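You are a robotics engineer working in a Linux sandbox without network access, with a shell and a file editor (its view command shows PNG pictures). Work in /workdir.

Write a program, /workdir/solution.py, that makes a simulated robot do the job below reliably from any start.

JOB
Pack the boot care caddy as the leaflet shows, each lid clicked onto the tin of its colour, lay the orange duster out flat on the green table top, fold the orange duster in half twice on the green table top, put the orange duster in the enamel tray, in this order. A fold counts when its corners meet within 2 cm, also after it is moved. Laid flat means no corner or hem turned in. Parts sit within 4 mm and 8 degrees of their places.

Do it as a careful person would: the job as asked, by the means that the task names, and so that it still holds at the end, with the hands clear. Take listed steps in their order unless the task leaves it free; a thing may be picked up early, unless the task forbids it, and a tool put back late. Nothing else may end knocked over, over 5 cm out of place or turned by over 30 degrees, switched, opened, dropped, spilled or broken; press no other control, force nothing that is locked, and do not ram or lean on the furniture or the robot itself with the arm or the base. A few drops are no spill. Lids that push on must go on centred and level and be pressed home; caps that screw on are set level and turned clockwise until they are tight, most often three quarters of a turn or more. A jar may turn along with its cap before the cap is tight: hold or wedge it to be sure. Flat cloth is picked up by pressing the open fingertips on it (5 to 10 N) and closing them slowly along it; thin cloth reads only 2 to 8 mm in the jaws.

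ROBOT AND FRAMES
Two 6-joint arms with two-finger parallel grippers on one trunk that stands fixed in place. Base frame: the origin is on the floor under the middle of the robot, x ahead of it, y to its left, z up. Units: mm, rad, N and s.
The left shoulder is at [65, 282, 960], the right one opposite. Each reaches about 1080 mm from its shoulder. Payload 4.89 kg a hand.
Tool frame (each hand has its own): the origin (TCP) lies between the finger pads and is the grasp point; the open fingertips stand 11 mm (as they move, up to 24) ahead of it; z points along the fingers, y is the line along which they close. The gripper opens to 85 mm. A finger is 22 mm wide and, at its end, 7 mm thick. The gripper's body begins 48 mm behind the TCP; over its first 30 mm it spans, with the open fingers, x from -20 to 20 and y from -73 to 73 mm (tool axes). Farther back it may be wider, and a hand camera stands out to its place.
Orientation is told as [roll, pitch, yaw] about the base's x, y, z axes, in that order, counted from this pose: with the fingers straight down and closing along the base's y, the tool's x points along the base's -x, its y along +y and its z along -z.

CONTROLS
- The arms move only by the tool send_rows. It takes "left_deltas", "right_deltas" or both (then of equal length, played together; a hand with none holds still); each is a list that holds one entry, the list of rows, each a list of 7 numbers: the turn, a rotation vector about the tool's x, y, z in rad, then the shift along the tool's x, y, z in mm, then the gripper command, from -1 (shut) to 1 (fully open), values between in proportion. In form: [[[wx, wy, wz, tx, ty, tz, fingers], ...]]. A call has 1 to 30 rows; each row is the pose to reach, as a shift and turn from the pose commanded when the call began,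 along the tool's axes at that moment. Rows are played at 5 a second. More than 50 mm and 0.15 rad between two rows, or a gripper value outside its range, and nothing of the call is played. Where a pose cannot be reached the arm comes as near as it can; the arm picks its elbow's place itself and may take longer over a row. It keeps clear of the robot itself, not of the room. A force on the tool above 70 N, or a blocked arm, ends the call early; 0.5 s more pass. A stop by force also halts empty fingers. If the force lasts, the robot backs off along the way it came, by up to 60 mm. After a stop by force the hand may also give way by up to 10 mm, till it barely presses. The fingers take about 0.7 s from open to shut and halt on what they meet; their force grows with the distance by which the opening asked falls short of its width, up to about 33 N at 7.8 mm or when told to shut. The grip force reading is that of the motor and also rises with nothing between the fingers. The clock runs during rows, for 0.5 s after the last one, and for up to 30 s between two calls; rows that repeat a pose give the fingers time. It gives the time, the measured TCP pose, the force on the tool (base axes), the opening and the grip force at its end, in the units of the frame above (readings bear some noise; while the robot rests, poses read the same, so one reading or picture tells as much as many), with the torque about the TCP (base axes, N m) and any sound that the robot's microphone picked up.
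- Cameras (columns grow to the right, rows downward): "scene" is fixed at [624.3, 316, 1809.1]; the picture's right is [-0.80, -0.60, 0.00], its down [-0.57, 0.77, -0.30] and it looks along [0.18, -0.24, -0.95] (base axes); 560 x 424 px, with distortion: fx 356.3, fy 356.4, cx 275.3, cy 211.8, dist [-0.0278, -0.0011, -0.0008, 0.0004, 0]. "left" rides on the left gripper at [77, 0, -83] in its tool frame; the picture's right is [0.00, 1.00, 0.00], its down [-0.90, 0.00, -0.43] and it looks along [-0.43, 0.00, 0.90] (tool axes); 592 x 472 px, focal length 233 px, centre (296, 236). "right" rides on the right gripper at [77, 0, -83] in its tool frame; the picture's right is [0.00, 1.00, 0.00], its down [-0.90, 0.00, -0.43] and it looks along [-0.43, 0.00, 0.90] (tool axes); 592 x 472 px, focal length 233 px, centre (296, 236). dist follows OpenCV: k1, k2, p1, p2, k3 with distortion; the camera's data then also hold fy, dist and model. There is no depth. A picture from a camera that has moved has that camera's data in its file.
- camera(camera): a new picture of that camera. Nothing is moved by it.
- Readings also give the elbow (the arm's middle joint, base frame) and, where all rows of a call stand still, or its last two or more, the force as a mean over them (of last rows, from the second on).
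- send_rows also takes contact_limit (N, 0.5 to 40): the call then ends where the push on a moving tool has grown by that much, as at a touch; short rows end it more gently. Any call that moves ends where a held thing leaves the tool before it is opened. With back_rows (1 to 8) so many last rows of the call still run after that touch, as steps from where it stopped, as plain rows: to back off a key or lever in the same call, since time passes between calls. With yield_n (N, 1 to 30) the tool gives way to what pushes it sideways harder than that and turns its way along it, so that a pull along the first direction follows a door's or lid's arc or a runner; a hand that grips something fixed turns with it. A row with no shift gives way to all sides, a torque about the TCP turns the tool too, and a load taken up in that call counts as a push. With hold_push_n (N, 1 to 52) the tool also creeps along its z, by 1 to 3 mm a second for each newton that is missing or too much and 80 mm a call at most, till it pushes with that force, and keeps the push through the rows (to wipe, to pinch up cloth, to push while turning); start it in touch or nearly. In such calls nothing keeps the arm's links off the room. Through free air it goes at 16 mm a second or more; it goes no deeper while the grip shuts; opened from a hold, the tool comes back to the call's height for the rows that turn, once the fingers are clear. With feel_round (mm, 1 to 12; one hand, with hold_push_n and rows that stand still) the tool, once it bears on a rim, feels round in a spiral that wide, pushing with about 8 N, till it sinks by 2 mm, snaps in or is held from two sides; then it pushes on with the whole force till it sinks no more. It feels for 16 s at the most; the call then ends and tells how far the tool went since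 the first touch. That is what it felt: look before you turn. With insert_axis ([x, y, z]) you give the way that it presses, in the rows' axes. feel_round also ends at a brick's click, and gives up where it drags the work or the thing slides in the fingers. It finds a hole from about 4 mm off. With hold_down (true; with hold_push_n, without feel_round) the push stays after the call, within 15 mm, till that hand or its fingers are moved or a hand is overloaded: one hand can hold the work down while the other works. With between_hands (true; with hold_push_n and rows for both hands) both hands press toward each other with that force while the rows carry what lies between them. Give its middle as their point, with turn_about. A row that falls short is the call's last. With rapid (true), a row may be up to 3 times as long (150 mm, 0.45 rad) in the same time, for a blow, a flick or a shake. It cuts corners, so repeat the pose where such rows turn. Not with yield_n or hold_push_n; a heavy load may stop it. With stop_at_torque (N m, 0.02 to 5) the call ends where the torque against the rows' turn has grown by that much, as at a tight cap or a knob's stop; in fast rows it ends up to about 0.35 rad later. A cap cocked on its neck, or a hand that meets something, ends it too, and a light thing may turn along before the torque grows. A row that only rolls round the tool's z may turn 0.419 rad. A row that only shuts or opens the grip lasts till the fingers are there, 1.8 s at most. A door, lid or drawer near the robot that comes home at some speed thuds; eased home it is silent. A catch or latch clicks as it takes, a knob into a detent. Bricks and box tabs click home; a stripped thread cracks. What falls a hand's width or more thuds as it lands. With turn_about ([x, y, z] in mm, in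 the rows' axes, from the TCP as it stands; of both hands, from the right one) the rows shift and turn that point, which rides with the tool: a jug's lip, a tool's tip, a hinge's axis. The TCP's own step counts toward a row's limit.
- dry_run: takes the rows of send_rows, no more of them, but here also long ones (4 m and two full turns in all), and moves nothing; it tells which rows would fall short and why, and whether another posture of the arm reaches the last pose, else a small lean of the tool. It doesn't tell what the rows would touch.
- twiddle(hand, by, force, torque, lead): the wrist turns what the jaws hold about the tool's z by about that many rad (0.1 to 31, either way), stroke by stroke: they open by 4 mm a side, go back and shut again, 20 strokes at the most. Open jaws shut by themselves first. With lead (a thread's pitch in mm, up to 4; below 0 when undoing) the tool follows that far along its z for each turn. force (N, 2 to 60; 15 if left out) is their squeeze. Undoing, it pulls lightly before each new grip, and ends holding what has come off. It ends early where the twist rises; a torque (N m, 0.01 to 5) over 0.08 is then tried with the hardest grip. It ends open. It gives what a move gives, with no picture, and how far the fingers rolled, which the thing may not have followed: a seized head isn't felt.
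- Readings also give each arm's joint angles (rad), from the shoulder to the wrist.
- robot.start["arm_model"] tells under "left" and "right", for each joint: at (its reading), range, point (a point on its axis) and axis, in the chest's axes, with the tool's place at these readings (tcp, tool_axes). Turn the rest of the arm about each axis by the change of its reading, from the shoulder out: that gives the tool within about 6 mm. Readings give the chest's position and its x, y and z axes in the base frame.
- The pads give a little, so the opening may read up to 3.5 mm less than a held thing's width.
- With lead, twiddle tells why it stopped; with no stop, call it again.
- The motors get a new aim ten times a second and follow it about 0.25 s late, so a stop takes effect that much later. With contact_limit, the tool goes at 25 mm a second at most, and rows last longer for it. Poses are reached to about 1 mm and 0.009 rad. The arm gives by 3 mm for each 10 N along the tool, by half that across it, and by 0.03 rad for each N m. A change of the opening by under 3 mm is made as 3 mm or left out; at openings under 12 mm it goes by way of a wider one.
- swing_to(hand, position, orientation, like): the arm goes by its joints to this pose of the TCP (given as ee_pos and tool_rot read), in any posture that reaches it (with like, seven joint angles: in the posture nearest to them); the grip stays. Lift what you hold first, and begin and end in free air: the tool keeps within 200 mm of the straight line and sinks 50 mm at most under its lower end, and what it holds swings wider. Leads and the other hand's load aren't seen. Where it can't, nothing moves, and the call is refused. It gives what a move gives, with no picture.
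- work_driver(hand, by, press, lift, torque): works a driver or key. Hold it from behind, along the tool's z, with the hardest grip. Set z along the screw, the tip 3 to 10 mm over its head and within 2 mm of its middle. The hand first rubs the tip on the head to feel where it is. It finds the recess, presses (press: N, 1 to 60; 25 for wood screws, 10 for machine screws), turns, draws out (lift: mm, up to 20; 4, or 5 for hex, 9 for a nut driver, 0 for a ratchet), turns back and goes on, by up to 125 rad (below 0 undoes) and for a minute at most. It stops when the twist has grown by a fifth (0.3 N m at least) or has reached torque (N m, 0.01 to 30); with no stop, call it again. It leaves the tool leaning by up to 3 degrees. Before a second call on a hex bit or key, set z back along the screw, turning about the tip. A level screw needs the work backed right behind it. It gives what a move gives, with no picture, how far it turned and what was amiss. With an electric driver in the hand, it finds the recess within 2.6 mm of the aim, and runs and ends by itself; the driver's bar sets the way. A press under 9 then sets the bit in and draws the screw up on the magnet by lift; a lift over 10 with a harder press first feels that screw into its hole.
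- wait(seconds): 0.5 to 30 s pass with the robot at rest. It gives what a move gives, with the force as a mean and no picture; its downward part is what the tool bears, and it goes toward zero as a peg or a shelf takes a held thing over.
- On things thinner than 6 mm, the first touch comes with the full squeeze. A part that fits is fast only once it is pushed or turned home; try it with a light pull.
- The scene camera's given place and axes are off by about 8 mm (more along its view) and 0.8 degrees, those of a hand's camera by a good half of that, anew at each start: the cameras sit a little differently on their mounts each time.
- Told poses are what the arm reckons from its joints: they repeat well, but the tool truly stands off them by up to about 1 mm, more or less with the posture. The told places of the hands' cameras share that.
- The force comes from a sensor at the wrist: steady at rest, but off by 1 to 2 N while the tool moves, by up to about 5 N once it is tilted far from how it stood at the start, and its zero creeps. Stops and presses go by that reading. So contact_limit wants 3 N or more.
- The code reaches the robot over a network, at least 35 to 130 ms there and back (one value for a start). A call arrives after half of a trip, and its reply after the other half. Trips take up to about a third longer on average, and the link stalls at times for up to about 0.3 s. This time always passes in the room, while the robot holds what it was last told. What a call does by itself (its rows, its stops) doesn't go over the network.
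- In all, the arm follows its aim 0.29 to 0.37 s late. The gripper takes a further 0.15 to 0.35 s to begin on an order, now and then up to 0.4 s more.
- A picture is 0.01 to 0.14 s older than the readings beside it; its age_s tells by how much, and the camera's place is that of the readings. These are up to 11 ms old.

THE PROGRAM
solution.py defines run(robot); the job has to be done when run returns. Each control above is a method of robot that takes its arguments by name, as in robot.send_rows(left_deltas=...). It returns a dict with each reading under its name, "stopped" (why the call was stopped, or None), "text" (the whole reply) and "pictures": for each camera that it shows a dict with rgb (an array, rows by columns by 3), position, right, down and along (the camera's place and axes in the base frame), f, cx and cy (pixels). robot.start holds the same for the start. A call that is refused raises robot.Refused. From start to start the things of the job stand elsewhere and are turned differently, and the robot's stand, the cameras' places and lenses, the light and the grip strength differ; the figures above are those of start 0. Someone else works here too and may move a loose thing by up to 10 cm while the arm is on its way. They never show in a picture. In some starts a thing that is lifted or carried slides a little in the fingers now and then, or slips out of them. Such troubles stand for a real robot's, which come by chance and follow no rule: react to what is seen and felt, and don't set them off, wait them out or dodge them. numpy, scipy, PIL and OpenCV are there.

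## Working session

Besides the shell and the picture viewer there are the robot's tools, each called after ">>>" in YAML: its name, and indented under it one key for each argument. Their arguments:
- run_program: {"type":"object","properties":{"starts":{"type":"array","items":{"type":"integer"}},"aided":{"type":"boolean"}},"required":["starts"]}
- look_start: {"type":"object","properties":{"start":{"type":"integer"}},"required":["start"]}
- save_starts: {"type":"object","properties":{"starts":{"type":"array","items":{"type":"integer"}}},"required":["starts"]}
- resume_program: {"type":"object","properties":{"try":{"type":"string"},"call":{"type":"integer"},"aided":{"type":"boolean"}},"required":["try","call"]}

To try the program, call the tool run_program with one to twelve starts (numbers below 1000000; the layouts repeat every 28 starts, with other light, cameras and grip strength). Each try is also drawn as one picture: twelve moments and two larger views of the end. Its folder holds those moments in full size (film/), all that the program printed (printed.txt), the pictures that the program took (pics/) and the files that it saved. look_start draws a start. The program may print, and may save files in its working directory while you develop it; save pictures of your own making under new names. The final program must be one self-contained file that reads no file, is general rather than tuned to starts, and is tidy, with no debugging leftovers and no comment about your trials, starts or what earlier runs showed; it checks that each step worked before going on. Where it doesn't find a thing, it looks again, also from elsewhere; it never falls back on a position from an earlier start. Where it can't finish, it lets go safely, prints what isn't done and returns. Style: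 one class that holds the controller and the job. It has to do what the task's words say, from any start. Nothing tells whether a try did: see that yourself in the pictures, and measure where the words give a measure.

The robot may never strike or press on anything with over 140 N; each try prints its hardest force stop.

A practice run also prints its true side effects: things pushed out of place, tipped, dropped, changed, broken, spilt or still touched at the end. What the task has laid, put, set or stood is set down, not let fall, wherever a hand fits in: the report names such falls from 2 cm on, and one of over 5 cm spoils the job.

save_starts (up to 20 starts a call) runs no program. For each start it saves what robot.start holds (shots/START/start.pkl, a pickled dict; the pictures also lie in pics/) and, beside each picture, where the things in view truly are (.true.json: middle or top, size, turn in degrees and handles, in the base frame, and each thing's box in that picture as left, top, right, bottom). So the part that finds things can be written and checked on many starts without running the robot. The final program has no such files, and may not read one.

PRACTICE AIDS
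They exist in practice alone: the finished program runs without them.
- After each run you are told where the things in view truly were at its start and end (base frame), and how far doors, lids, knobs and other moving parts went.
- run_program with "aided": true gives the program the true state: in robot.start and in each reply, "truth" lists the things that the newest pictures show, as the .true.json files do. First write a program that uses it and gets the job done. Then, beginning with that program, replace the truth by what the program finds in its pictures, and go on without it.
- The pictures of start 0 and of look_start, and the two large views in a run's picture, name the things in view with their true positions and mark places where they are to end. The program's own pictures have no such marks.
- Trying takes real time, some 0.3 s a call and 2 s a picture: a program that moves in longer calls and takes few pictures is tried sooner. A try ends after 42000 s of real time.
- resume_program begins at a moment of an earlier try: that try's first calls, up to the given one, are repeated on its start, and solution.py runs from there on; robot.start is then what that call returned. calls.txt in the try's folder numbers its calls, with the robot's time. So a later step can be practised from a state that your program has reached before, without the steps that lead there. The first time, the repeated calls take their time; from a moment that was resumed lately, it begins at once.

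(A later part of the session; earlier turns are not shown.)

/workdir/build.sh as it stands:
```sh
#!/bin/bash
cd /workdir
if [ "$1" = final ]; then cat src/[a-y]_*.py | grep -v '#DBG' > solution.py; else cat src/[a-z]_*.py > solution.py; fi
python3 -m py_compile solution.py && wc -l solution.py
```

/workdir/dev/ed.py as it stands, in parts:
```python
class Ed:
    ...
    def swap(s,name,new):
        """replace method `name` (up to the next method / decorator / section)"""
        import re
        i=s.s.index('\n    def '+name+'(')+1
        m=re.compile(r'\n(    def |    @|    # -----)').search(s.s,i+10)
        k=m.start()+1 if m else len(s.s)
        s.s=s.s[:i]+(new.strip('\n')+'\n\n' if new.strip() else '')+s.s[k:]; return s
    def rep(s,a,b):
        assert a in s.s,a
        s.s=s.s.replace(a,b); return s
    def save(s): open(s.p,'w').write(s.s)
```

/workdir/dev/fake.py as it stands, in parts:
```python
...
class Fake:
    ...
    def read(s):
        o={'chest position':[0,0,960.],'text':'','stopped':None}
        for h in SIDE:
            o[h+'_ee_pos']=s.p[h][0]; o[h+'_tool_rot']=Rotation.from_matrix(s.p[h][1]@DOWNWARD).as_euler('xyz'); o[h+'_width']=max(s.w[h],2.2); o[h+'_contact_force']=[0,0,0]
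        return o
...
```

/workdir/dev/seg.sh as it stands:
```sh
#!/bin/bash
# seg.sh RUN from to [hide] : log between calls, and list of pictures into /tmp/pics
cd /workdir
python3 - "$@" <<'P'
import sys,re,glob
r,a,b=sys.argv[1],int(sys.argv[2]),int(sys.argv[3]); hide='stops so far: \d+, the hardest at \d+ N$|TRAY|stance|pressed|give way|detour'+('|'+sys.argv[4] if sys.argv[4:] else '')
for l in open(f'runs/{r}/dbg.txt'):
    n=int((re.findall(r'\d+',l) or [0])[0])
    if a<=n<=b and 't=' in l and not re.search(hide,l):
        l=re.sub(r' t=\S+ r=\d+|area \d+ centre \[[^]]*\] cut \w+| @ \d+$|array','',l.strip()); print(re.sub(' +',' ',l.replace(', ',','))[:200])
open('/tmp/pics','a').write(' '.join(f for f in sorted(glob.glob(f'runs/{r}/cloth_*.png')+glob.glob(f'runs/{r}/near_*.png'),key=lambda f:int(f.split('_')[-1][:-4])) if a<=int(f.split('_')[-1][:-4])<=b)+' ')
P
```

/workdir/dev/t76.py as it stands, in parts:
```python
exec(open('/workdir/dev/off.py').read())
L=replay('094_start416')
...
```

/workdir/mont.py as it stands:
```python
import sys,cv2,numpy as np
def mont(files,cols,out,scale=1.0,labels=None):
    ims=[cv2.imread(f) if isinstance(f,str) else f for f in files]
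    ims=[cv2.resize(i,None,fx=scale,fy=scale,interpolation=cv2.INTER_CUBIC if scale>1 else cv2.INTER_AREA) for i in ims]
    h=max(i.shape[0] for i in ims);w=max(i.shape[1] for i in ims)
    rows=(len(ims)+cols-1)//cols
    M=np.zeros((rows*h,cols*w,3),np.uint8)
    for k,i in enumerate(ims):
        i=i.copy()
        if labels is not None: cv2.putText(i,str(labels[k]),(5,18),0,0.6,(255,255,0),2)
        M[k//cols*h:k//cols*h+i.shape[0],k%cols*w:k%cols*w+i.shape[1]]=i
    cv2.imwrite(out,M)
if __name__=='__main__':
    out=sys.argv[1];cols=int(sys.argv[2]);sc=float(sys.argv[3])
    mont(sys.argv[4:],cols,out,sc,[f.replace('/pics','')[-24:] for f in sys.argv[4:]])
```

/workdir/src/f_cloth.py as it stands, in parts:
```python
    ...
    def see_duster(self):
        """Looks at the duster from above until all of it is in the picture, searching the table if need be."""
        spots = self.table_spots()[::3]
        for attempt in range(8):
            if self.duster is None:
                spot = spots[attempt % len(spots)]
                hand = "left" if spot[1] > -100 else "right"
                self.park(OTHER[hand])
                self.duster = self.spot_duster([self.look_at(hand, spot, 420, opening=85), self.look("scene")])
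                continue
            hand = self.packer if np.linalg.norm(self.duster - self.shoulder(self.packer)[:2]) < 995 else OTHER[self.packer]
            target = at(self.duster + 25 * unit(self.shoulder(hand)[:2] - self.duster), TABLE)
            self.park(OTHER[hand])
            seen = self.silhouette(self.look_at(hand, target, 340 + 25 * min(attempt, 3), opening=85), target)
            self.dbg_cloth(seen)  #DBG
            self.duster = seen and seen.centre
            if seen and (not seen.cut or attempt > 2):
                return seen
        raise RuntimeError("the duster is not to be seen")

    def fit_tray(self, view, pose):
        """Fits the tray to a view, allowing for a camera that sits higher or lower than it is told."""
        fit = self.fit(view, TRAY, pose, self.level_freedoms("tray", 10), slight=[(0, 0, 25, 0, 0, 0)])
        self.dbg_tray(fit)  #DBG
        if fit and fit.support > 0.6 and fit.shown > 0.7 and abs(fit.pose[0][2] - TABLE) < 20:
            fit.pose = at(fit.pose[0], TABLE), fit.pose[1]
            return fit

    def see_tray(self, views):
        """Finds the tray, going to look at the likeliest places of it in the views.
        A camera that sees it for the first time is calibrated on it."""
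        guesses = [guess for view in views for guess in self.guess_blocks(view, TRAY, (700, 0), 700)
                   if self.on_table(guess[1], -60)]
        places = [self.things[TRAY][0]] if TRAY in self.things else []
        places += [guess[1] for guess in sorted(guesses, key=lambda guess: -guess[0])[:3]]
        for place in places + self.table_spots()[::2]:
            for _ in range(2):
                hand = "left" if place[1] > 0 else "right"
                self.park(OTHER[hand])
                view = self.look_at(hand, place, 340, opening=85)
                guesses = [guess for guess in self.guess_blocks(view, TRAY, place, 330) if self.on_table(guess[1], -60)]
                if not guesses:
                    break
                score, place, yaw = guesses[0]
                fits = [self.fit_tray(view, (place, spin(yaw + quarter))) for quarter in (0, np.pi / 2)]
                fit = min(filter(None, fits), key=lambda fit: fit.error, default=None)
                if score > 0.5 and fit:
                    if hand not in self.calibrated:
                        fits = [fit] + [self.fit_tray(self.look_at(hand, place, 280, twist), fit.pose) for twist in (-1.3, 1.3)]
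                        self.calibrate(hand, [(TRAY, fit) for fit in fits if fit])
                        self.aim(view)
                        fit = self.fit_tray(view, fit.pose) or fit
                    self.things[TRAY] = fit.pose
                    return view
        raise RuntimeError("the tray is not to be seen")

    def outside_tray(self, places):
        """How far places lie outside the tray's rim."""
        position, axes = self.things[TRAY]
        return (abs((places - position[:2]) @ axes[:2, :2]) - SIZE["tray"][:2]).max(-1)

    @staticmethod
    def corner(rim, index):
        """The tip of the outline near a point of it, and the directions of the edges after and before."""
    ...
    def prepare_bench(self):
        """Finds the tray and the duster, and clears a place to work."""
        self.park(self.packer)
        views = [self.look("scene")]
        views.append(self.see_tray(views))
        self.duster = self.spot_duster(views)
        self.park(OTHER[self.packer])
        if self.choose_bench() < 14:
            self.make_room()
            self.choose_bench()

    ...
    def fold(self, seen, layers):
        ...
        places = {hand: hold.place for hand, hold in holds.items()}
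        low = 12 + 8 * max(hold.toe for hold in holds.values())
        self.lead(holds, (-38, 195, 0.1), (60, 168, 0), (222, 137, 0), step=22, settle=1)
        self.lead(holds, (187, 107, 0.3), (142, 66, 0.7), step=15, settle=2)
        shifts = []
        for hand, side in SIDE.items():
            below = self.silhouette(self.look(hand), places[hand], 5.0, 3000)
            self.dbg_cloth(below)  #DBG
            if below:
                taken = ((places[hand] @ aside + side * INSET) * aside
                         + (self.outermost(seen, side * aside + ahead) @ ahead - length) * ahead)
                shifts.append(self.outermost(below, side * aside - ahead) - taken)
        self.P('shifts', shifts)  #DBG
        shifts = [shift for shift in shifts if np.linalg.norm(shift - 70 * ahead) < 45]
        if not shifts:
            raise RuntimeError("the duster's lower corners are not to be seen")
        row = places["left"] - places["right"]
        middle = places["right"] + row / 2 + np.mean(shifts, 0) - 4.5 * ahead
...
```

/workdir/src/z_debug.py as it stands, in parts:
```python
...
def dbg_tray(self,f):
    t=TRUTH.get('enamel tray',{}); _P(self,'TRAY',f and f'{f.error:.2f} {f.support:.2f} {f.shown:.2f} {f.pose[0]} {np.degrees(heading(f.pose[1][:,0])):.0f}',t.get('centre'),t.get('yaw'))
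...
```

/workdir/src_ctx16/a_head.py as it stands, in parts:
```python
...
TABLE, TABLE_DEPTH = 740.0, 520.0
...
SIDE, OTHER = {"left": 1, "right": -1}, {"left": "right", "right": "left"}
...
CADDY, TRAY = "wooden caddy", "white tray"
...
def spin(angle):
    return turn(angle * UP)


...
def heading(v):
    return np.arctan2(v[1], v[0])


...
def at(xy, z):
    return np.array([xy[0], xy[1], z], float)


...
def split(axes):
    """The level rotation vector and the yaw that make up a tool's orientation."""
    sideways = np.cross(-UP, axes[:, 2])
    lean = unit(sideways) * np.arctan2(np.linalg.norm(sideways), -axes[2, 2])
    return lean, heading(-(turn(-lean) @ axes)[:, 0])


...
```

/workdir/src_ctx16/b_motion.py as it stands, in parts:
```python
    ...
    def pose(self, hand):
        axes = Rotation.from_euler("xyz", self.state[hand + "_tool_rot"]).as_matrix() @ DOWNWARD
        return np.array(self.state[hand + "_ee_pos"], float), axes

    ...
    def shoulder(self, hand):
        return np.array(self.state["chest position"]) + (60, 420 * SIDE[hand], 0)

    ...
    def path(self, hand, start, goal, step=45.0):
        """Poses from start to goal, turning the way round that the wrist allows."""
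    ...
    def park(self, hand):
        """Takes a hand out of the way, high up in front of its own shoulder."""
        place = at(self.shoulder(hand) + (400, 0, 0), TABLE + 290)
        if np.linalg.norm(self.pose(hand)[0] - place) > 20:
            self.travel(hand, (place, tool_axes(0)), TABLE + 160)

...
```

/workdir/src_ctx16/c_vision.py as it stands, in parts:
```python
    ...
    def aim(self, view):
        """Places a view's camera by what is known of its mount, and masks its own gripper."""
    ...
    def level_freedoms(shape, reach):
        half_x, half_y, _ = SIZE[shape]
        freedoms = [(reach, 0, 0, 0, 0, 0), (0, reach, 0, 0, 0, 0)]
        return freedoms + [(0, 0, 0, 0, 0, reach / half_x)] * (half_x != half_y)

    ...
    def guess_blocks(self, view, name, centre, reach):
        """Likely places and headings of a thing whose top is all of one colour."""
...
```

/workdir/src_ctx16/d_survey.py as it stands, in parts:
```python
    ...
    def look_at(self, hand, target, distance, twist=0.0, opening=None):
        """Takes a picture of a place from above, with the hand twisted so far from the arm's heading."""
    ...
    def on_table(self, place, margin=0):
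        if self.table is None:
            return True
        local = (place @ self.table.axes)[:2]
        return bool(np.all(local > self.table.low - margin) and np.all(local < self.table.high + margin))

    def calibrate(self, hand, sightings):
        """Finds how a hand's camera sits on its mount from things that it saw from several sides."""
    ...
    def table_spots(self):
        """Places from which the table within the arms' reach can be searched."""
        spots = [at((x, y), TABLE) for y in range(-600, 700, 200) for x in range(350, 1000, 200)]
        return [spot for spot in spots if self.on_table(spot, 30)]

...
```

```bash
cd /workdir; cp -r src src_ctx17; cat dev/ed.py; cat > /tmp/e.py <<'E'
import sys; sys.path.insert(0,'/workdir/dev')
from ed import Ed
e=Ed('f_cloth')
e.swap('fit_tray','''    def fit_tray(self, view, place, yaws):
        """The best fit of the tray to a view, allowing for a camera that sits higher or lower than it is told."""
        fits = [self.fit(view, TRAY, (at(place, TABLE + rise), spin(yaw)), self.level_freedoms("tray", 10),
                         slight=[(0, 0, 25, 0, 0, 0)]) for yaw in yaws for rise in range(-15, 16, 5)]
        fits = [fit for fit in fits if fit and fit.support > 0.6 and fit.shown > 0.7 and abs(fit.pose[0][2] - TABLE) < 20]
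        best = min(fits, key=lambda fit: fit.error, default=None)
        self.dbg_tray(best)  #DBG
        if best:
            best.pose = at(best.pose[0], TABLE), best.pose[1]
        return best
''')
e.swap('see_tray','''    def see_tray(self, views):
        """Finds the tray, going to look at the likeliest places of it in the views."""
        guesses = [guess for view in views for guess in self.guess_blocks(view, TRAY, (700, 0), 700)
                   if self.on_table(guess[1], -60)]
        places = [self.things[TRAY][0]] if TRAY in self.things else []
        places += [guess[1] for guess in sorted(guesses, key=lambda guess: -guess[0])[:3]]
        for place in places + self.table_spots()[::2]:
            for _ in range(2):
                hand = "left" if place[1] > 0 else "right"
                self.park(OTHER[hand])
                view = self.look_at(hand, place, 340, opening=85)
                guesses = [guess for guess in self.guess_blocks(view, TRAY, place, 330) if self.on_table(guess[1], -60)]
                if not guesses:
                    break
                score, place, yaw = guesses[0]
                fit = self.fit_tray(view, place, (yaw, yaw + np.pi / 2))
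                if score > 0.5 and fit:
                    self.things[TRAY] = fit.pose
                    return view
        raise RuntimeError("the tray is not to be seen")

    def calibrate_on_tray(self, hand):
        """Calibrates a hand's camera on the tray, which it looks at in three ways."""
        self.park(OTHER[hand])
        place, axes = self.things[TRAY]
        views = [self.look_at(hand, place, distance, twist, 85) for distance, twist in ((340, 0), (280, -1.3), (280, 1.3))]
        for _ in range(2):
            fits = [self.fit_tray(view, place, [heading(axes[:, 0])]) for view in views]
            if not all(fits):
                return
            self.calibrate(hand, [(TRAY, fit) for fit in fits])
            for view in views:
                self.aim(view)
        self.things[TRAY] = fits[0].pose
''')
e.rep('''        views.append(self.see_tray(views))
''','''        views.append(self.see_tray(views))
        self.calibrate_on_tray(OTHER[self.packer])
''')
e.save()
E
python3 /tmp/e.py; grep -n "calibrated" src/*.py | cut -c1-160; grep -n "def aim" -B3 -A45 src/c_vision.py | cut -c1-160; grep -n "def prepare" -A32 src/c_vision.py | cut -c1-160
```

```text
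class Ed:
    def __init__(s,name): s.p=f'/workdir/src/{name}.py'; s.s=open(s.p).read()
    def swap(s,name,new):
        """replace method `name` (up to the next method / decorator / section)"""
        import re
        i=s.s.index('\n    def '+name+'(')+1
        m=re.compile(r'\n(    def |    @|    # -----)').search(s.s,i+10)
        k=m.start()+1 if m else len(s.s)
        s.s=s.s[:i]+(new.strip('\n')+'\n\n' if new.strip() else '')+s.s[k:]; return s
    def rep(s,a,b):
        assert a in s.s,a
        s.s=s.s.replace(a,b); return s
    def save(s): open(s.p,'w').write(s.s)
src/b_motion.py:5:        self.table_colour, self.mount, self.calibrated = {}, {}, set()
src/c_vision.py:34:            margin = 9 if view.camera in self.calibrated else 25
src/d_survey.py:80:        self.calibrated.add(hand)
src/f_cloth.py:10:        margin = 4 if view.camera in self.calibrated else 14
22-        axes = np.array([view.lens[key] for key in ("right", "down", "along")], float).T
23-        return np.array(view.lens["position"], float) + axes @ mount[:3], axes @ turn(mount[3:])
24-
25:    def aim(self, view):
26-        """Places a view's camera by what is known of its mount, and masks its own gripper."""
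27-        view.eye, view.axes = self.camera_pose(view, self.mount.get(view.camera, np.zeros(6)))
28-        hidden = np.zeros(view.image.shape[:2], np.uint8)
29-        if view.camera in SIDE:
30-            position, axes, width = view.hands[view.camera]
31-            for hull in hand_hulls(width):
32-                pixels = self.project(view, position + hull @ axes.T)
33-                cv2.fillConvexPoly(hidden, cv2.convexHull(pixels.round().astype(np.int32)), 1)
34-            margin = 9 if view.camera in self.calibrated else 25
35-            hidden = cv2.dilate(hidden, cv2.getStructuringElement(cv2.MORPH_ELLIPSE, (margin, margin)))
36-        hidden[:2] = hidden[-2:] = hidden[:, :2] = hidden[:, -2:] = 1
37-        view.free = 1 - hidden.astype(np.float32)
38-
39-    def project(self, view, points, camera=None):
40-        eye, axes = camera or (view.eye, view.axes)
41-        local = (points - eye) @ axes
42-        depth = np.maximum(local[..., 2], 5)
43-        x, y = np.clip(local[..., 0] / depth, -9, 9), np.clip(local[..., 1] / depth, -9, 9)
44-        lens = view.lens
45-        if "dist" in lens:
46-            k1, k2, p1, p2, k3 = lens["dist"]
47-            r = np.minimum(x * x + y * y, 2)
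48-            gain = 1 + r * (k1 + r * (k2 + r * k3))
49-            x, y = (x * gain + 2 * p1 * x * y + p2 * (r + 2 * x * x),
50-                    y * gain + 2 * p2 * x * y + p1 * (r + 2 * y * y))
51-        return np.stack([lens["cx"] + lens["f"] * x, lens["cy"] + lens.get("fy", lens["f"]) * y], -1) - 0.5
52-
53-    @staticmethod
54-    def sample(image, pixels):
55-        grid = pixels.reshape(-1, pixels.shape[-2], 2).astype(np.float32)
56-        values = cv2.remap(image, grid, None, cv2.INTER_LINEAR)
57-        return values.reshape(pixels.shape[:-1] + image.shape[2:])
58-
59-    @staticmethod
60-    def grid(centre, reach, step):
61-        """Level places around a centre, indexed by x and then y."""
62-        offsets = np.arange(-int(reach / step), int(reach / step) + 1) * step
63-        return np.stack(np.meshgrid(centre[0] + offsets, centre[1] + offsets, indexing="ij"), -1)
64-
65-    def plan_view(self, view, places, z, image=None):
66-        """What a view shows at these places on the level z, and where it shows anything."""
67-        pixels = self.project(view, np.dstack([places, np.full(places.shape[:2], z)]))
68-        return self.sample(view.tone if image is None else image, pixels), self.sample(view.free, pixels) > 0.99
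69-
70-    @staticmethod
3:    def prepare(self, camera, picture):
4-        """Turns a picture into a view, with its colours measured against the green of the table."""
5-        rgb = cv2.GaussianBlur(np.asarray(picture["rgb"], np.float32), (0, 0), 0.7) + 8
6-        sample = rgb[::3, ::3].reshape(-1, 3)
7-        red, blue = (np.log(sample[:, k] / sample[:, 1]) for k in (0, 2))
8-        green = (red + blue < -0.2) & (red < -0.06) & (blue < 0.03) & (sample[:, 1] > 50)
9-        if green.sum() > 300:
10-            self.table_colour[camera] = np.median(sample[green], 0)
11-        image = (rgb / self.table_colour.get(camera, (120, 150, 125))).astype(np.float32)
12-        log = np.log(image)
13-        view = SimpleNamespace(
14-            camera=camera, image=image, lens=picture,
15-            tone=np.dstack([log[..., 0] - log[..., 1], log[..., 2] - log[..., 1], log[..., 1]]),
16-            slopes=[cv2.Sobel(image, cv2.CV_32F, 1 - k, k, scale=1 / 8) for k in (0, 1)],
17-            hands={hand: (*self.pose(hand), self.width(hand)) for hand in SIDE})
18-        self.aim(view)
19-        return view
20-
21-    def camera_pose(self, view, mount):
22-        axes = np.array([view.lens[key] for key in ("right", "down", "along")], float).T
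23-        return np.array(view.lens["position"], float) + axes @ mount[:3], axes @ turn(mount[3:])
24-
25-    def aim(self, view):
26-        """Places a view's camera by what is known of its mount, and masks its own gripper."""
27-        view.eye, view.axes = self.camera_pose(view, self.mount.get(view.camera, np.zeros(6)))
28-        hidden = np.zeros(view.image.shape[:2], np.uint8)
29-        if view.camera in SIDE:
30-            position, axes, width = view.hands[view.camera]
31-            for hull in hand_hulls(width):
32-                pixels = self.project(view, position + hull @ axes.T)
33-                cv2.fillConvexPoly(hidden, cv2.convexHull(pixels.round().astype(np.int32)), 1)
34-            margin = 9 if view.camera in self.calibrated else 25
35-            hidden = cv2.dilate(hidden, cv2.getStructuringElement(cv2.MORPH_ELLIPSE, (margin, margin)))
```

```bash
cd /workdir; cat > /tmp/e.py <<'E'
import sys; sys.path.insert(0,'/workdir/dev')
from ed import Ed
e=Ed('f_cloth')
e.rep('''            fits = [self.fit_tray(view, place, [heading(axes[:, 0])]) for view in views]
            if not all(fits):
''','''            fits = list(filter(None, (self.fit_tray(view, place, [heading(axes[:, 0])]) for view in views)))
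            if len(fits) < 2:
''').save()
E
python3 /tmp/e.py; cat dev/t70.py; python3 dev/t70.py 094 2>&1 | tail -30; for r in runs/094_start*; do echo $r $(grep -h "ROUND done [34]" $r/dbg.txt | sed 's/.*done//; s/open.*pairs//; s/  */ /g'); done
```

```text
import re,glob,sys,numpy as np,pickle
np.set_printoptions(precision=0,suppress=True,linewidth=200)
A={1:[],2:[]}
for d in sorted(x for a in sys.argv[1:] for x in glob.glob(f'/workdir/runs/{a}*/dbg.txt')):
    try: L=pickle.load(open(d[:-7]+'log.pkl','rb')); b=L[-1]['extra']['bench']
    except Exception: continue
    if not b: continue
    c=top=None; out=[]
    for l in open(d):
        if ' CLOTH ' in l and '[[' in l: c=np.array(eval(re.search(r'\[\[.*\]\]',l)[0]),float)
        if ' shifts ' in l: top=c[:,2]>780
        if 'ROUND' in l:
            q=(c[:,:2]-b.edge)@np.transpose([b.ahead,b.aside])
            if top is not None and top.sum()==2:
                t,u=q[top],q[~top]; t=t[np.argsort(t[:,1])]; u=u[np.argsort(u[:,1])]
                if np.ptp(t[:,1])>150: A[1].append((t-u).ravel()); out.append(f'f1 {A[1][-1]}')
                else:
                    s=np.sign(t[0,1]); A[2].append((t-u).mean(0)*(1,s)); out.append(f'f2 {A[2][-1]}')
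            top=None
            if 'done 4' in l or 'done 3' in l: out.append(f'D{l.split("done ")[1][0]} {np.linalg.norm(c[:,None]-c,axis=-1).max():.0f}')
    print(d.split('/')[-2],*out)
np.set_printoptions(precision=1)
for k in A: print(k,np.median(A[k],0),np.std(A[k],0))
094_start400 f1 [ 9. -2.  3.  3.] f2 [-6.  3.] D3 9 D4 7
094_start401 f1 [-1. -0. -0.  3.] f2 [-9. -1.] D3 14 D4 18
094_start403 f1 [-1.  3. -1.  2.] f2 [-6.  2.] D3 9 D4 5
094_start405 f1 [ 2. -1.  3. -1.] f2 [-1.  1.] D3 16 D4 17
094_start407 f1 [-1.  2.  2.  4.] f2 [-6.  3.] D3 11 D4 7
094_start408 f1 [-1.  1.  2. -2.] f2 [ 7. -1.] D3 13 D4 12
094_start410 f1 [-4.  1. -1.  2.] f2 [-1.  1.] D3 8 D4 11
094_start412 f1 [ 0. -3.  1. -1.] f2 [-3. -0.] D3 7 D4 10
094_start416 f1 [-20.   9.  -0.   7.] f2 [2. 4.] D3 24 D4 26
094_start418 f1 [-5.  6.  5.  3.] f2 [ 6. 13.] D3 23 D4 15
094_start419 f1 [-4. -2.  4.  0.] f2 [-10.  -1.] D3 12 D4 10
1 [-1.  1.  2.  2.] [6.6 3.5 1.9 2.5]
2 [-3.   0.5] [5.4 3.9]
runs/094_start400 3 [2. 3. 6. 8. 8. 9.] 4 [2. 3. 5. 6. 6. 7.]
runs/094_start401 3 [ 2. 5. 8. 10. 12. 14.] 4 [ 1. 9. 10. 11. 17. 18.]
runs/094_start403 3 [2. 3. 5. 6. 8. 9.] 4 [2. 2. 2. 3. 4. 5.]
runs/094_start405 3 [ 2. 7. 8. 11. 14. 16.] 4 [ 4. 5. 7. 10. 14. 17.]
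runs/094_start407 3 [ 3. 5. 6. 8. 8. 11.] 4 [2. 4. 4. 5. 5. 7.]
runs/094_start408 3 [ 4. 6. 8. 11. 12. 13.] 4 [ 5. 6. 7. 8. 10. 12.]
runs/094_start410 3 [1. 5. 5. 6. 7. 8.] 4 [ 3. 4. 6. 7. 9. 11.]
runs/094_start412 3 [3. 3. 6. 6. 6. 7.] 4 [ 2. 5. 5. 6. 6. 10.]
runs/094_start414
runs/094_start416 3 [ 2. 7. 9. 16. 17. 24.] 4 [ 3. 9. 11. 18. 18. 26.]
runs/094_start418 3 [ 7. 8. 10. 15. 15. 23.] 4 [ 3. 7. 7. 9. 13. 15.]
runs/094_start419 3 [ 3. 5. 9. 9. 12. 12.] 4 [ 4. 7. 8. 9. 9. 10.]
```

```bash
cd /workdir; rm -f /tmp/pics; dev/seg.sh 094_start401 438 520 "glided|present|clasp \{|frame" 2>/dev/null | cut -c1-150;  dev/seg.sh 094_start405 588 670 "glided|present|clasp \{|frame" 2>/dev/null | cut -c1-150
```

```text
440 CLOTH open 0.5 top 761.0 [[627,158,746],[627,155,744],[619,-136,741],[618,-136,751]]
440 ROUND done 2 open 0.5 top 21.0 pairs [ 4. 10. 291. 291. 294. 294.]
450 CLOTH open 0.51 top 762.0 [[598,-70,746],[600,-70,744],[894,-74,741],[893,-75,751]]
450 ROUND done 2 open 0.51 top 22.0 pairs [ 3. 10. 293. 294. 295. 296.]
460 CLOTH open 0.5 top 753.0 [[568,-69,727],[570,-68,726],[861,-71,741],[858,-73,750]]
469 clasped left tip [585.7 62. 741.2] F [-1.2 0. -0.6] w 2.8 | right tip [584.7 -57.4 743. ] F [-0.1 1.9 10.9] w 2.4 |
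473 CLOTH open 0.31 top 824.0 [[715,-71,822],[715,-70,821],[635,-87,751],[635,-89,741]]
474 CLOTH open 0.31 top 824.0 [[715,-71,822],[715,-70,821],[635,-87,751],[635,-89,741]]
474 shifts [([ 44. ,-22.8]),([ 71.2,-17.2])]
481 CLOTH open 0.26 top 759.0 [[625,-87,751],[626,-87,749],[633,-88,745],[635,-89,741]]
481 ROUND done 3 open 0.26 top 19.0 pairs [ 2. 5. 8. 10. 12. 14.]
494 CLOTH open 0.26 top 759.0 [[563,-67,734],[563,-66,732],[570,-68,733],[579,-69,726]]
504 clasped right tip [583.2 -56.8 743.5] F [ 1.9 2.6 14.1] w 4.0 |
504 stow [44.8 56.1] 0.1977970678675831
511 CLOTH open 0.27 top 761.0 [[672,-398,757],[672,-399,756],[677,-406,755],[676,-411,745]]
511 ROUND done 4 open 0.27 top 21.0 pairs [ 1. 9. 10. 11. 17. 18.]
589 CLOTH open 0.5 top 751.0 [[615,170,745],[622,-123,741],[624,-124,743],[618,169,751]]
589 ROUND done 2 open 0.5 top 11.0 pairs [ 3. 7. 292. 293. 293. 294.]
599 CLOTH open 0.52 top 751.0 [[599,-46,746],[894,-49,741],[894,-46,743],[600,-42,751]]
599 ROUND done 2 open 0.52 top 11.0 pairs [ 4. 6. 294. 294. 295. 295.]
609 CLOTH open 0.52 top 749.0 [[569,-46,727],[860,-47,741],[861,-44,743],[565,-42,739]]
618 clasped left tip [584.5 86.2 741.2] F [ 0.2 2.4 -2.2] w 3.2 | right tip [584.2 -30.4 742. ] F [-0.4 0. 6.3] w 3.2 |
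622 CLOTH open 0.31 top 824.0 [[715,-48,819],[627,-47,743],[626,-48,741],[715,-44,821]]
623 CLOTH open 0.31 top 824.0 [[715,-48,819],[627,-47,743],[626,-48,741],[715,-44,821]]
623 shifts [([57.1, 0.4]),([63.5,-2.6])]
630 CLOTH open 0.26 top 761.0 [[624,-51,748],[626,-47,743],[626,-48,741],[625,-45,757]]
630 ROUND done 3 open 0.26 top 21.0 pairs [ 2. 7. 8. 11. 14. 16.]
643 CLOTH open 0.26 top 761.0 [[565,-45,730],[569,-41,727],[570,-42,725],[561,-39,742]]
653 clasped right tip [582.2 -30.1 742.1] F [-0.9 0.8 6.4] w 5.9 |
653 stow [44.9 43.5] 0.02549034009243556
661 CLOTH open 0.26 top 764.0 [[645,-316,752],[645,-314,747],[645,-318,745],[650,-312,760]]
661 ROUND done 4 open 0.26 top 24.0 pairs [ 4. 5. 7. 10. 14. 17.]
```

```bash
cd /workdir; ls runs/094_start414/pics/*.png | head -14 | tr '\n' ' '; python3 mont.py v/a.png 3 0.8 $(ls runs/094_start414/pics/*.png | head -9); head -40 runs/094_start414/dbg.txt | cut -c1-160
```

```text
runs/094_start414/pics/000_left.png runs/094_start414/pics/000_right.png runs/094_start414/pics/000_scene.png runs/094_start414/pics/002_left.png runs/094_start414/pics/005_right.png runs/094_start414/pics/007_left.png runs/094_start414/pics/010_right.png runs/094_start414/pics/012_right.png runs/094_start414/pics/015_right.png runs/094_start414/pics/017_right.png runs/094_start414/pics/020_right.png runs/094_start414/pics/022_right.png runs/094_start414/pics/026_left.png runs/094_start414/pics/029_left.png 151 t=223 r=243 TOOK black tin None False
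157 t=235 r=257 STRAY black tin 0 1 tilt 0 z 0.0 in caddy [-20.9 216.5  17. ]
157 t=235 r=257 LOCATE 0.31 None None
163 t=255 r=278 STRAY black tin 0 1 tilt 0 z 0.0 in caddy [-20.9 216.5  17. ]
163 t=255 r=278 LOCATE 0.28 None None
169 t=275 r=298 STRAY black tin 0 1 tilt 0 z 0.0 in caddy [-20.9 216.5  17. ]
169 t=275 r=298 LOCATE 0.13 None None
175 t=295 r=317 STRAY black tin 0 1 tilt 0 z 0.0 in caddy [-20.9 216.5  17. ]
175 t=295 r=317 LOCATE 0.35 None None
181 t=316 r=337 STRAY black tin 0 1 tilt 0 z 0.0 in caddy [-20.9 216.5  17. ]
181 t=316 r=337 LOCATE 0.15 None None
187 t=335 r=356 STRAY black tin 0 1 tilt 0 z 0.0 in caddy [-20.9 216.5  17. ]
187 t=335 r=356 LOCATE 0.28 None None
193 t=356 r=376 STRAY black tin 0 1 tilt 0 z 0.0 in caddy [-20.9 216.5  17. ]
193 t=356 r=376 LOCATE 0.18 None None
199 t=376 r=397 STRAY black tin 0 1 tilt 0 z 0.0 in caddy [-20.9 216.5  17. ]
199 t=376 r=397 LOCATE -0.00 None None
205 t=396 r=416 STRAY black tin 0 1 tilt 0 z 0.0 in caddy [-20.9 216.5  17. ]
205 t=396 r=416 LOCATE -0.02 None None
```

View /workdir/v/a.png

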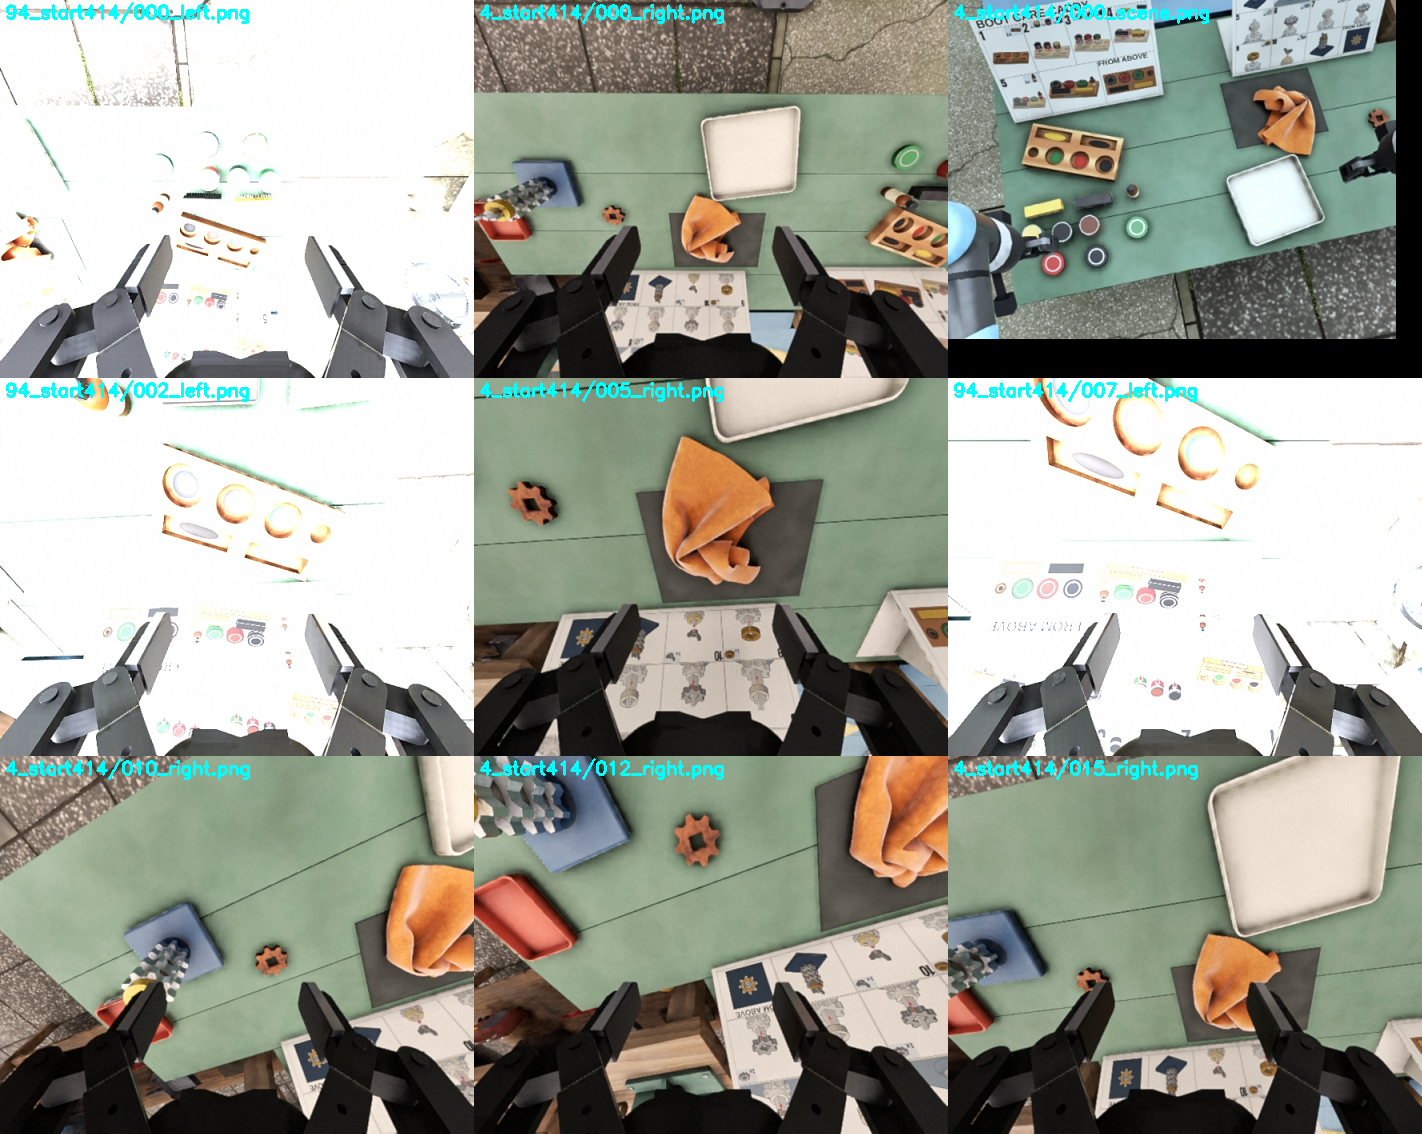

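```bash
cd /workdir; python3 - <<'E'
import glob,cv2,numpy as np
R={}
for f in glob.glob('shots/*/pics/000_[lr]*.png')+glob.glob('runs/*/pics/000_[lr]*.png'):
    if 'runs' in f and open(f.split('pics')[0]+'calls.txt').read(200).find('resum')>=0: continue
    im=cv2.imread(f); R[f.split('/')[1].split('start')[-1]+f[-9:-4]]=(im.min(2)>245).mean()
print(len(R),sorted(((round(v,2),k) for k,v in R.items()),reverse=True)[:12])
E
grep -n '"left" if\|self.look(\|look_at(' src/*.py | cut -c1-190; ls -d runs/*start329 shots/329 2>/dev/null
```

```text
208 [(np.float64(0.78), '414_left'), (np.float64(0.43), '329right'), (np.float64(0.07), '395_left'), (np.float64(0.06), '306_left'), (np.float64(0.06), '224right'), (np.float64(0.05), '5right'), (np.float64(0.05), '419right'), (np.float64(0.05), '377_left'), (np.float64(0.05), '374_left'), (np.float64(0.05), '27right'), (np.float64(0.04), '407right'), (np.float64(0.04), '405right')]
src/d_survey.py:6:    def look_at(self, hand, target, distance, twist=0.0, opening=None):
src/d_survey.py:19:        return self.look(hand)
src/d_survey.py:92:            hand = "left" if place[1] > 0 else "right"
src/d_survey.py:93:            view = self.look_at(hand, place, 290, opening=85)
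src/d_survey.py:120:        hand = self.packer = "left" if self.things[CADDY][0][1] > 0 else "right"
src/d_survey.py:129:            views.append(self.look_at(hand, front + shift * inward, 270, twist))
src/d_survey.py:159:            if self.update(self.look_at(self.packer, spot, 270, opening=85), spot, 300, name):
src/e_caddy.py:61:            if not self.update(self.look(hand), before[0], 170, name):
src/e_caddy.py:150:                view = self.look(hand)
src/e_caddy.py:245:            view = self.look_at(self.packer, self.seat(name)[0] + 20 * UP, 190, twist, opening=85)
src/e_fallen.py:6:        return [self.look_at(self.packer, place - at(65 * toward(bearing + twist), 0), 240, twist, opening=85)
src/f_cloth.py:59:                hand = "left" if spot[1] > -100 else "right"
src/f_cloth.py:61:                self.duster = self.spot_duster([self.look_at(hand, spot, 420, opening=85), self.look("scene")])
src/f_cloth.py:66:            seen = self.silhouette(self.look_at(hand, target, 340 + 25 * min(attempt, 3), opening=85), target)
src/f_cloth.py:92:                hand = "left" if place[1] > 0 else "right"
src/f_cloth.py:94:                view = self.look_at(hand, place, 340, opening=85)
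src/f_cloth.py:109:        views = [self.look_at(hand, place, distance, twist, 85) for distance, twist in ((340, 0), (280, -1.3), (280, 1.3))]
src/f_cloth.py:229:        view = self.look_at(hand, self.things[CADDY][0], 260, opening=85)
src/f_cloth.py:237:        views = [self.look_at(self.packer, middle, 420, twist, opening=85) for twist in (-0.9, 0.9)]
src/f_cloth.py:257:        views = [self.look("scene")]
src/f_cloth.py:550:        seen = self.silhouette(self.look_at(hand, at(expected, TABLE), 300, opening=85), expected)
src/f_cloth.py:902:            below = self.silhouette(self.look(hand), places[hand], 5.0, 3000)
src/z_debug.py:78:        v=self.look(h); im=np.ascontiguousarray(np.asarray(v.lens['rgb'])[:,:,::-1]).copy()
src/z_debug.py:93:    if HANG: self.look('scene'); self.dbg2('hang'); self.dbg_cloth(None)
src/z_debug.py:98:        v=self.look(h); c=self.project(v,self.tip(h)).round().astype(int); half=130
runs/079_start329
```

```bash
cd /workdir; sed -n 540,556p src/f_cloth.py; sed -n 1,14p src/b_motion.py; python3 mont.py v/a.png 3 0.8 runs/079_start329/pics/000_right.png $(ls runs/079_start329/pics/*right.png | sed -n '2p;5p')
```

```text
        lean = max((pointing(angle, size) for angle in np.arange(8) * np.pi / 4 for size in (0, 0.25, 0.5)), key=worth)
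        self.P('give way', lean * 10, worth(lean), worth(0 * lean))  #DBG
        self.sweep({hand: (tip, yaw, lean)})

    def pinch_trailing(self, hand, expected, drags, swing):
        """With the other hand still holding, finds the corner that trails farthest behind the places from which
        the duster was dragged, and pinches it: lightly at first, for one layer, then harder and the other way across.
        Tells whether it did: a duster that already lies well open is left alone."""
        self.give_way(OTHER[hand], expected)
        seen = self.silhouette(self.look_at(hand, at(expected, TABLE), 300, opening=85), expected)
        self.dbg_cloth(seen)  #DBG
        if seen is None:
            raise RuntimeError("the duster's corner is not to be seen")
        if seen.area > 0.62 * SHEET ** 2:
            return False
        lags = np.linalg.norm(seen.rim[:, None] - drags, axis=-1)
    def __init__(self, robot):
        self.robot = robot
        self.state = dict(robot.start)
        self.opening = {hand: 85.0 for hand in SIDE}
        self.table_colour, self.mount, self.calibrated = {}, {}, set()
        self.heard = []
        self.things, self.packed = {}, []
        self.table = None
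        self.packer = "left"
        self.pinched = {}
        self.largest, self.tried = 0.0, []
        self.ground = self.bench = self.duster = None
        self.lifts, self.misses, self.loose = itertools.count(), 0, 0.0
```

View /workdir/v/a.png

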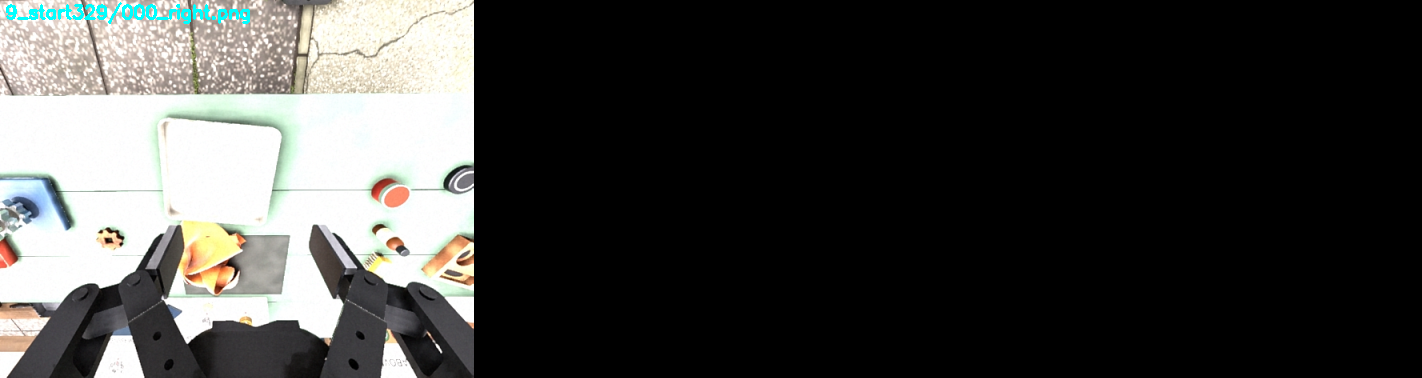

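```bash
cd /workdir; sed -n 570,625p src/f_cloth.py; cat > /tmp/e.py <<'E'
import sys; sys.path.insert(0,'/workdir/dev')
from ed import Ed
Ed('b_motion').rep('''        self.heard = []
''','''        self.dazzled = {camera for camera, picture in self.state["pictures"].items()
                        if (np.min(picture["rgb"], 2) > 245).mean() > 0.25}
        self.heard = []
''').save()
Ed('d_survey').rep('''    def look_at(self''','''    def viewer(self, hand):
        """The hand to look with: this one, unless its camera is dazzled."""
        return OTHER[hand] if hand in self.dazzled else hand

    def look_at(self''').save()
Ed('f_cloth').rep('''hand = "left" if spot[1] > -100 else "right"''','''hand = self.viewer("left" if spot[1] > -100 else "right")''').rep(
'''            hand = self.packer if np.linalg.norm(self.duster - self.shoulder(self.packer)[:2]) < 995 else OTHER[self.packer]
''','''            near = np.linalg.norm(self.duster - self.shoulder(self.packer)[:2]) < 995
            hand = self.viewer(self.packer if near else OTHER[self.packer])
''').rep('''                hand = "left" if place[1] > 0 else "right"
''','''                hand = self.viewer("left" if place[1] > 0 else "right")
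''').rep('''        self.calibrate_on_tray(OTHER[self.packer])
''','''        for hand in SIDE.keys() - self.calibrated - self.dazzled:
            self.calibrate_on_tray(hand)
''').rep('''            if below:
''','''            if below and hand not in self.dazzled:
''').save()
E
python3 /tmp/e.py; grep -n "pictures" src/z_debug.py dev/x.sh dev/x29.tmpl | cut -c1-200
```

```text
        Dragged from any point, it trails a corner; dragged from that corner and that point, it trails the next.
        This goes on while a hand holds several layers."""
        older = self.lift_heap(seen, attempt)
        end, direction = self.site(patch((-340, -200), (-50, 50)), patch((-440, 30), (-100, 100)),
                                   {older: [(0, 0), (-400, 0)], OTHER[older]: [(-280, 0)]}, SIDE[older] * 1.3)
        self.carry({older: (at(end - 420 * direction, TABLE + 390), self.inward(older))}, settle=2)
        self.trail(end, direction, 350)
        if not self.pinch_trailing(OTHER[older], end - 280 * direction, [end], 0.0):
            return False
        for lap in range(4):
            side = SIDE[older]
            direction = self.bench.facing - (0.6 if lap else 0.4) * side
            end = self.bench.centre + 80 * toward(direction)
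            self.hang(end - 315 * toward(direction), 285, direction + np.pi / 2, {})
            self.trail(end, toward(direction), 245)
            drags = [self.tip(OTHER[older])[:2], self.tip(older)[:2]]
            self.let_go([older])
            if not self.pinch_trailing(older, drags[0] - 230 * toward(direction - 0.5 * side), drags, -0.5 * side):
                return False
            older = OTHER[older]
            if self.width(older) < 2.9 and self.width(OTHER[older]) < (2.9 if lap < 2 else 3.7):
                break
        return True

    def spread(self):
        """Stretches the duster between two neighbouring corners and lays it out toward the robot."""
        forward, leftward = toward(self.bench.facing), toward(self.bench.facing + np.pi / 2)
        place, length = self.bench.centre + 118 * forward, SHEET - 50
        self.hang(place, length + 45, heading(leftward), {hand: heading(-side * leftward) for hand, side in SIDE.items()})
        self.carry({hand: (at(place + side * 115 * leftward, TABLE + length + 45), self.inward(hand))
                    for hand, side in SIDE.items()}, contact_limit=4)
        self.dbg2('taut')  #DBG
        self.lay(place, forward, [(0, length + 12), (-90, length - 45), (-220, 22)], slack=6)
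        self.let_go(list(SIDE))
        self.duster = self.bench.centre

    # ---------------------------------------------------------------- smoothing the duster

    def frame(self, seen):
        """The rectangle round the outline that is square to its straight stretches: its axes nearest to the bench's,
        its sides and how much of it the duster fills."""
        chords = heading((np.roll(seen.rim, -15, 0) - np.roll(seen.rim, 15, 0)).T)
        yaws = heading(self.bench.ahead) + np.radians(np.arange(-45, 45, 0.5))
        yaw = yaws[np.exp(12 * np.cos(4 * (chords - yaws[:, None]))).sum(1).argmax()]
        axes = spin(yaw)[:2, :2]
        low, high = (seen.rim @ axes).min(0), (seen.rim @ axes).max(0)
        depth, width = high - low
        return SimpleNamespace(yaw=yaw, ahead=axes[:, 0], aside=axes[:, 1], centre=axes @ (low + high) / 2,
                               depth=depth, width=width, fill=seen.area / depth / width)

    @staticmethod
    def tips(seen, yaw):
        """The outermost points along the diagonals of a duster that lies square to a heading, counter-clockwise
        from the one to the right of that heading, and whether the outline is pointed there."""
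        tips, pointed = [], []
        for angle in yaw + np.arange(-1, 6, 2) * np.pi / 4:
```

```bash
cd /workdir; ./build.sh; python3 -c "import ast;ast.parse(open('solution.py').read())"; python3 -m pyflakes solution.py 2>&1 | head
```

```text
2563 solution.py
python3.13: No module named pyflakes
```

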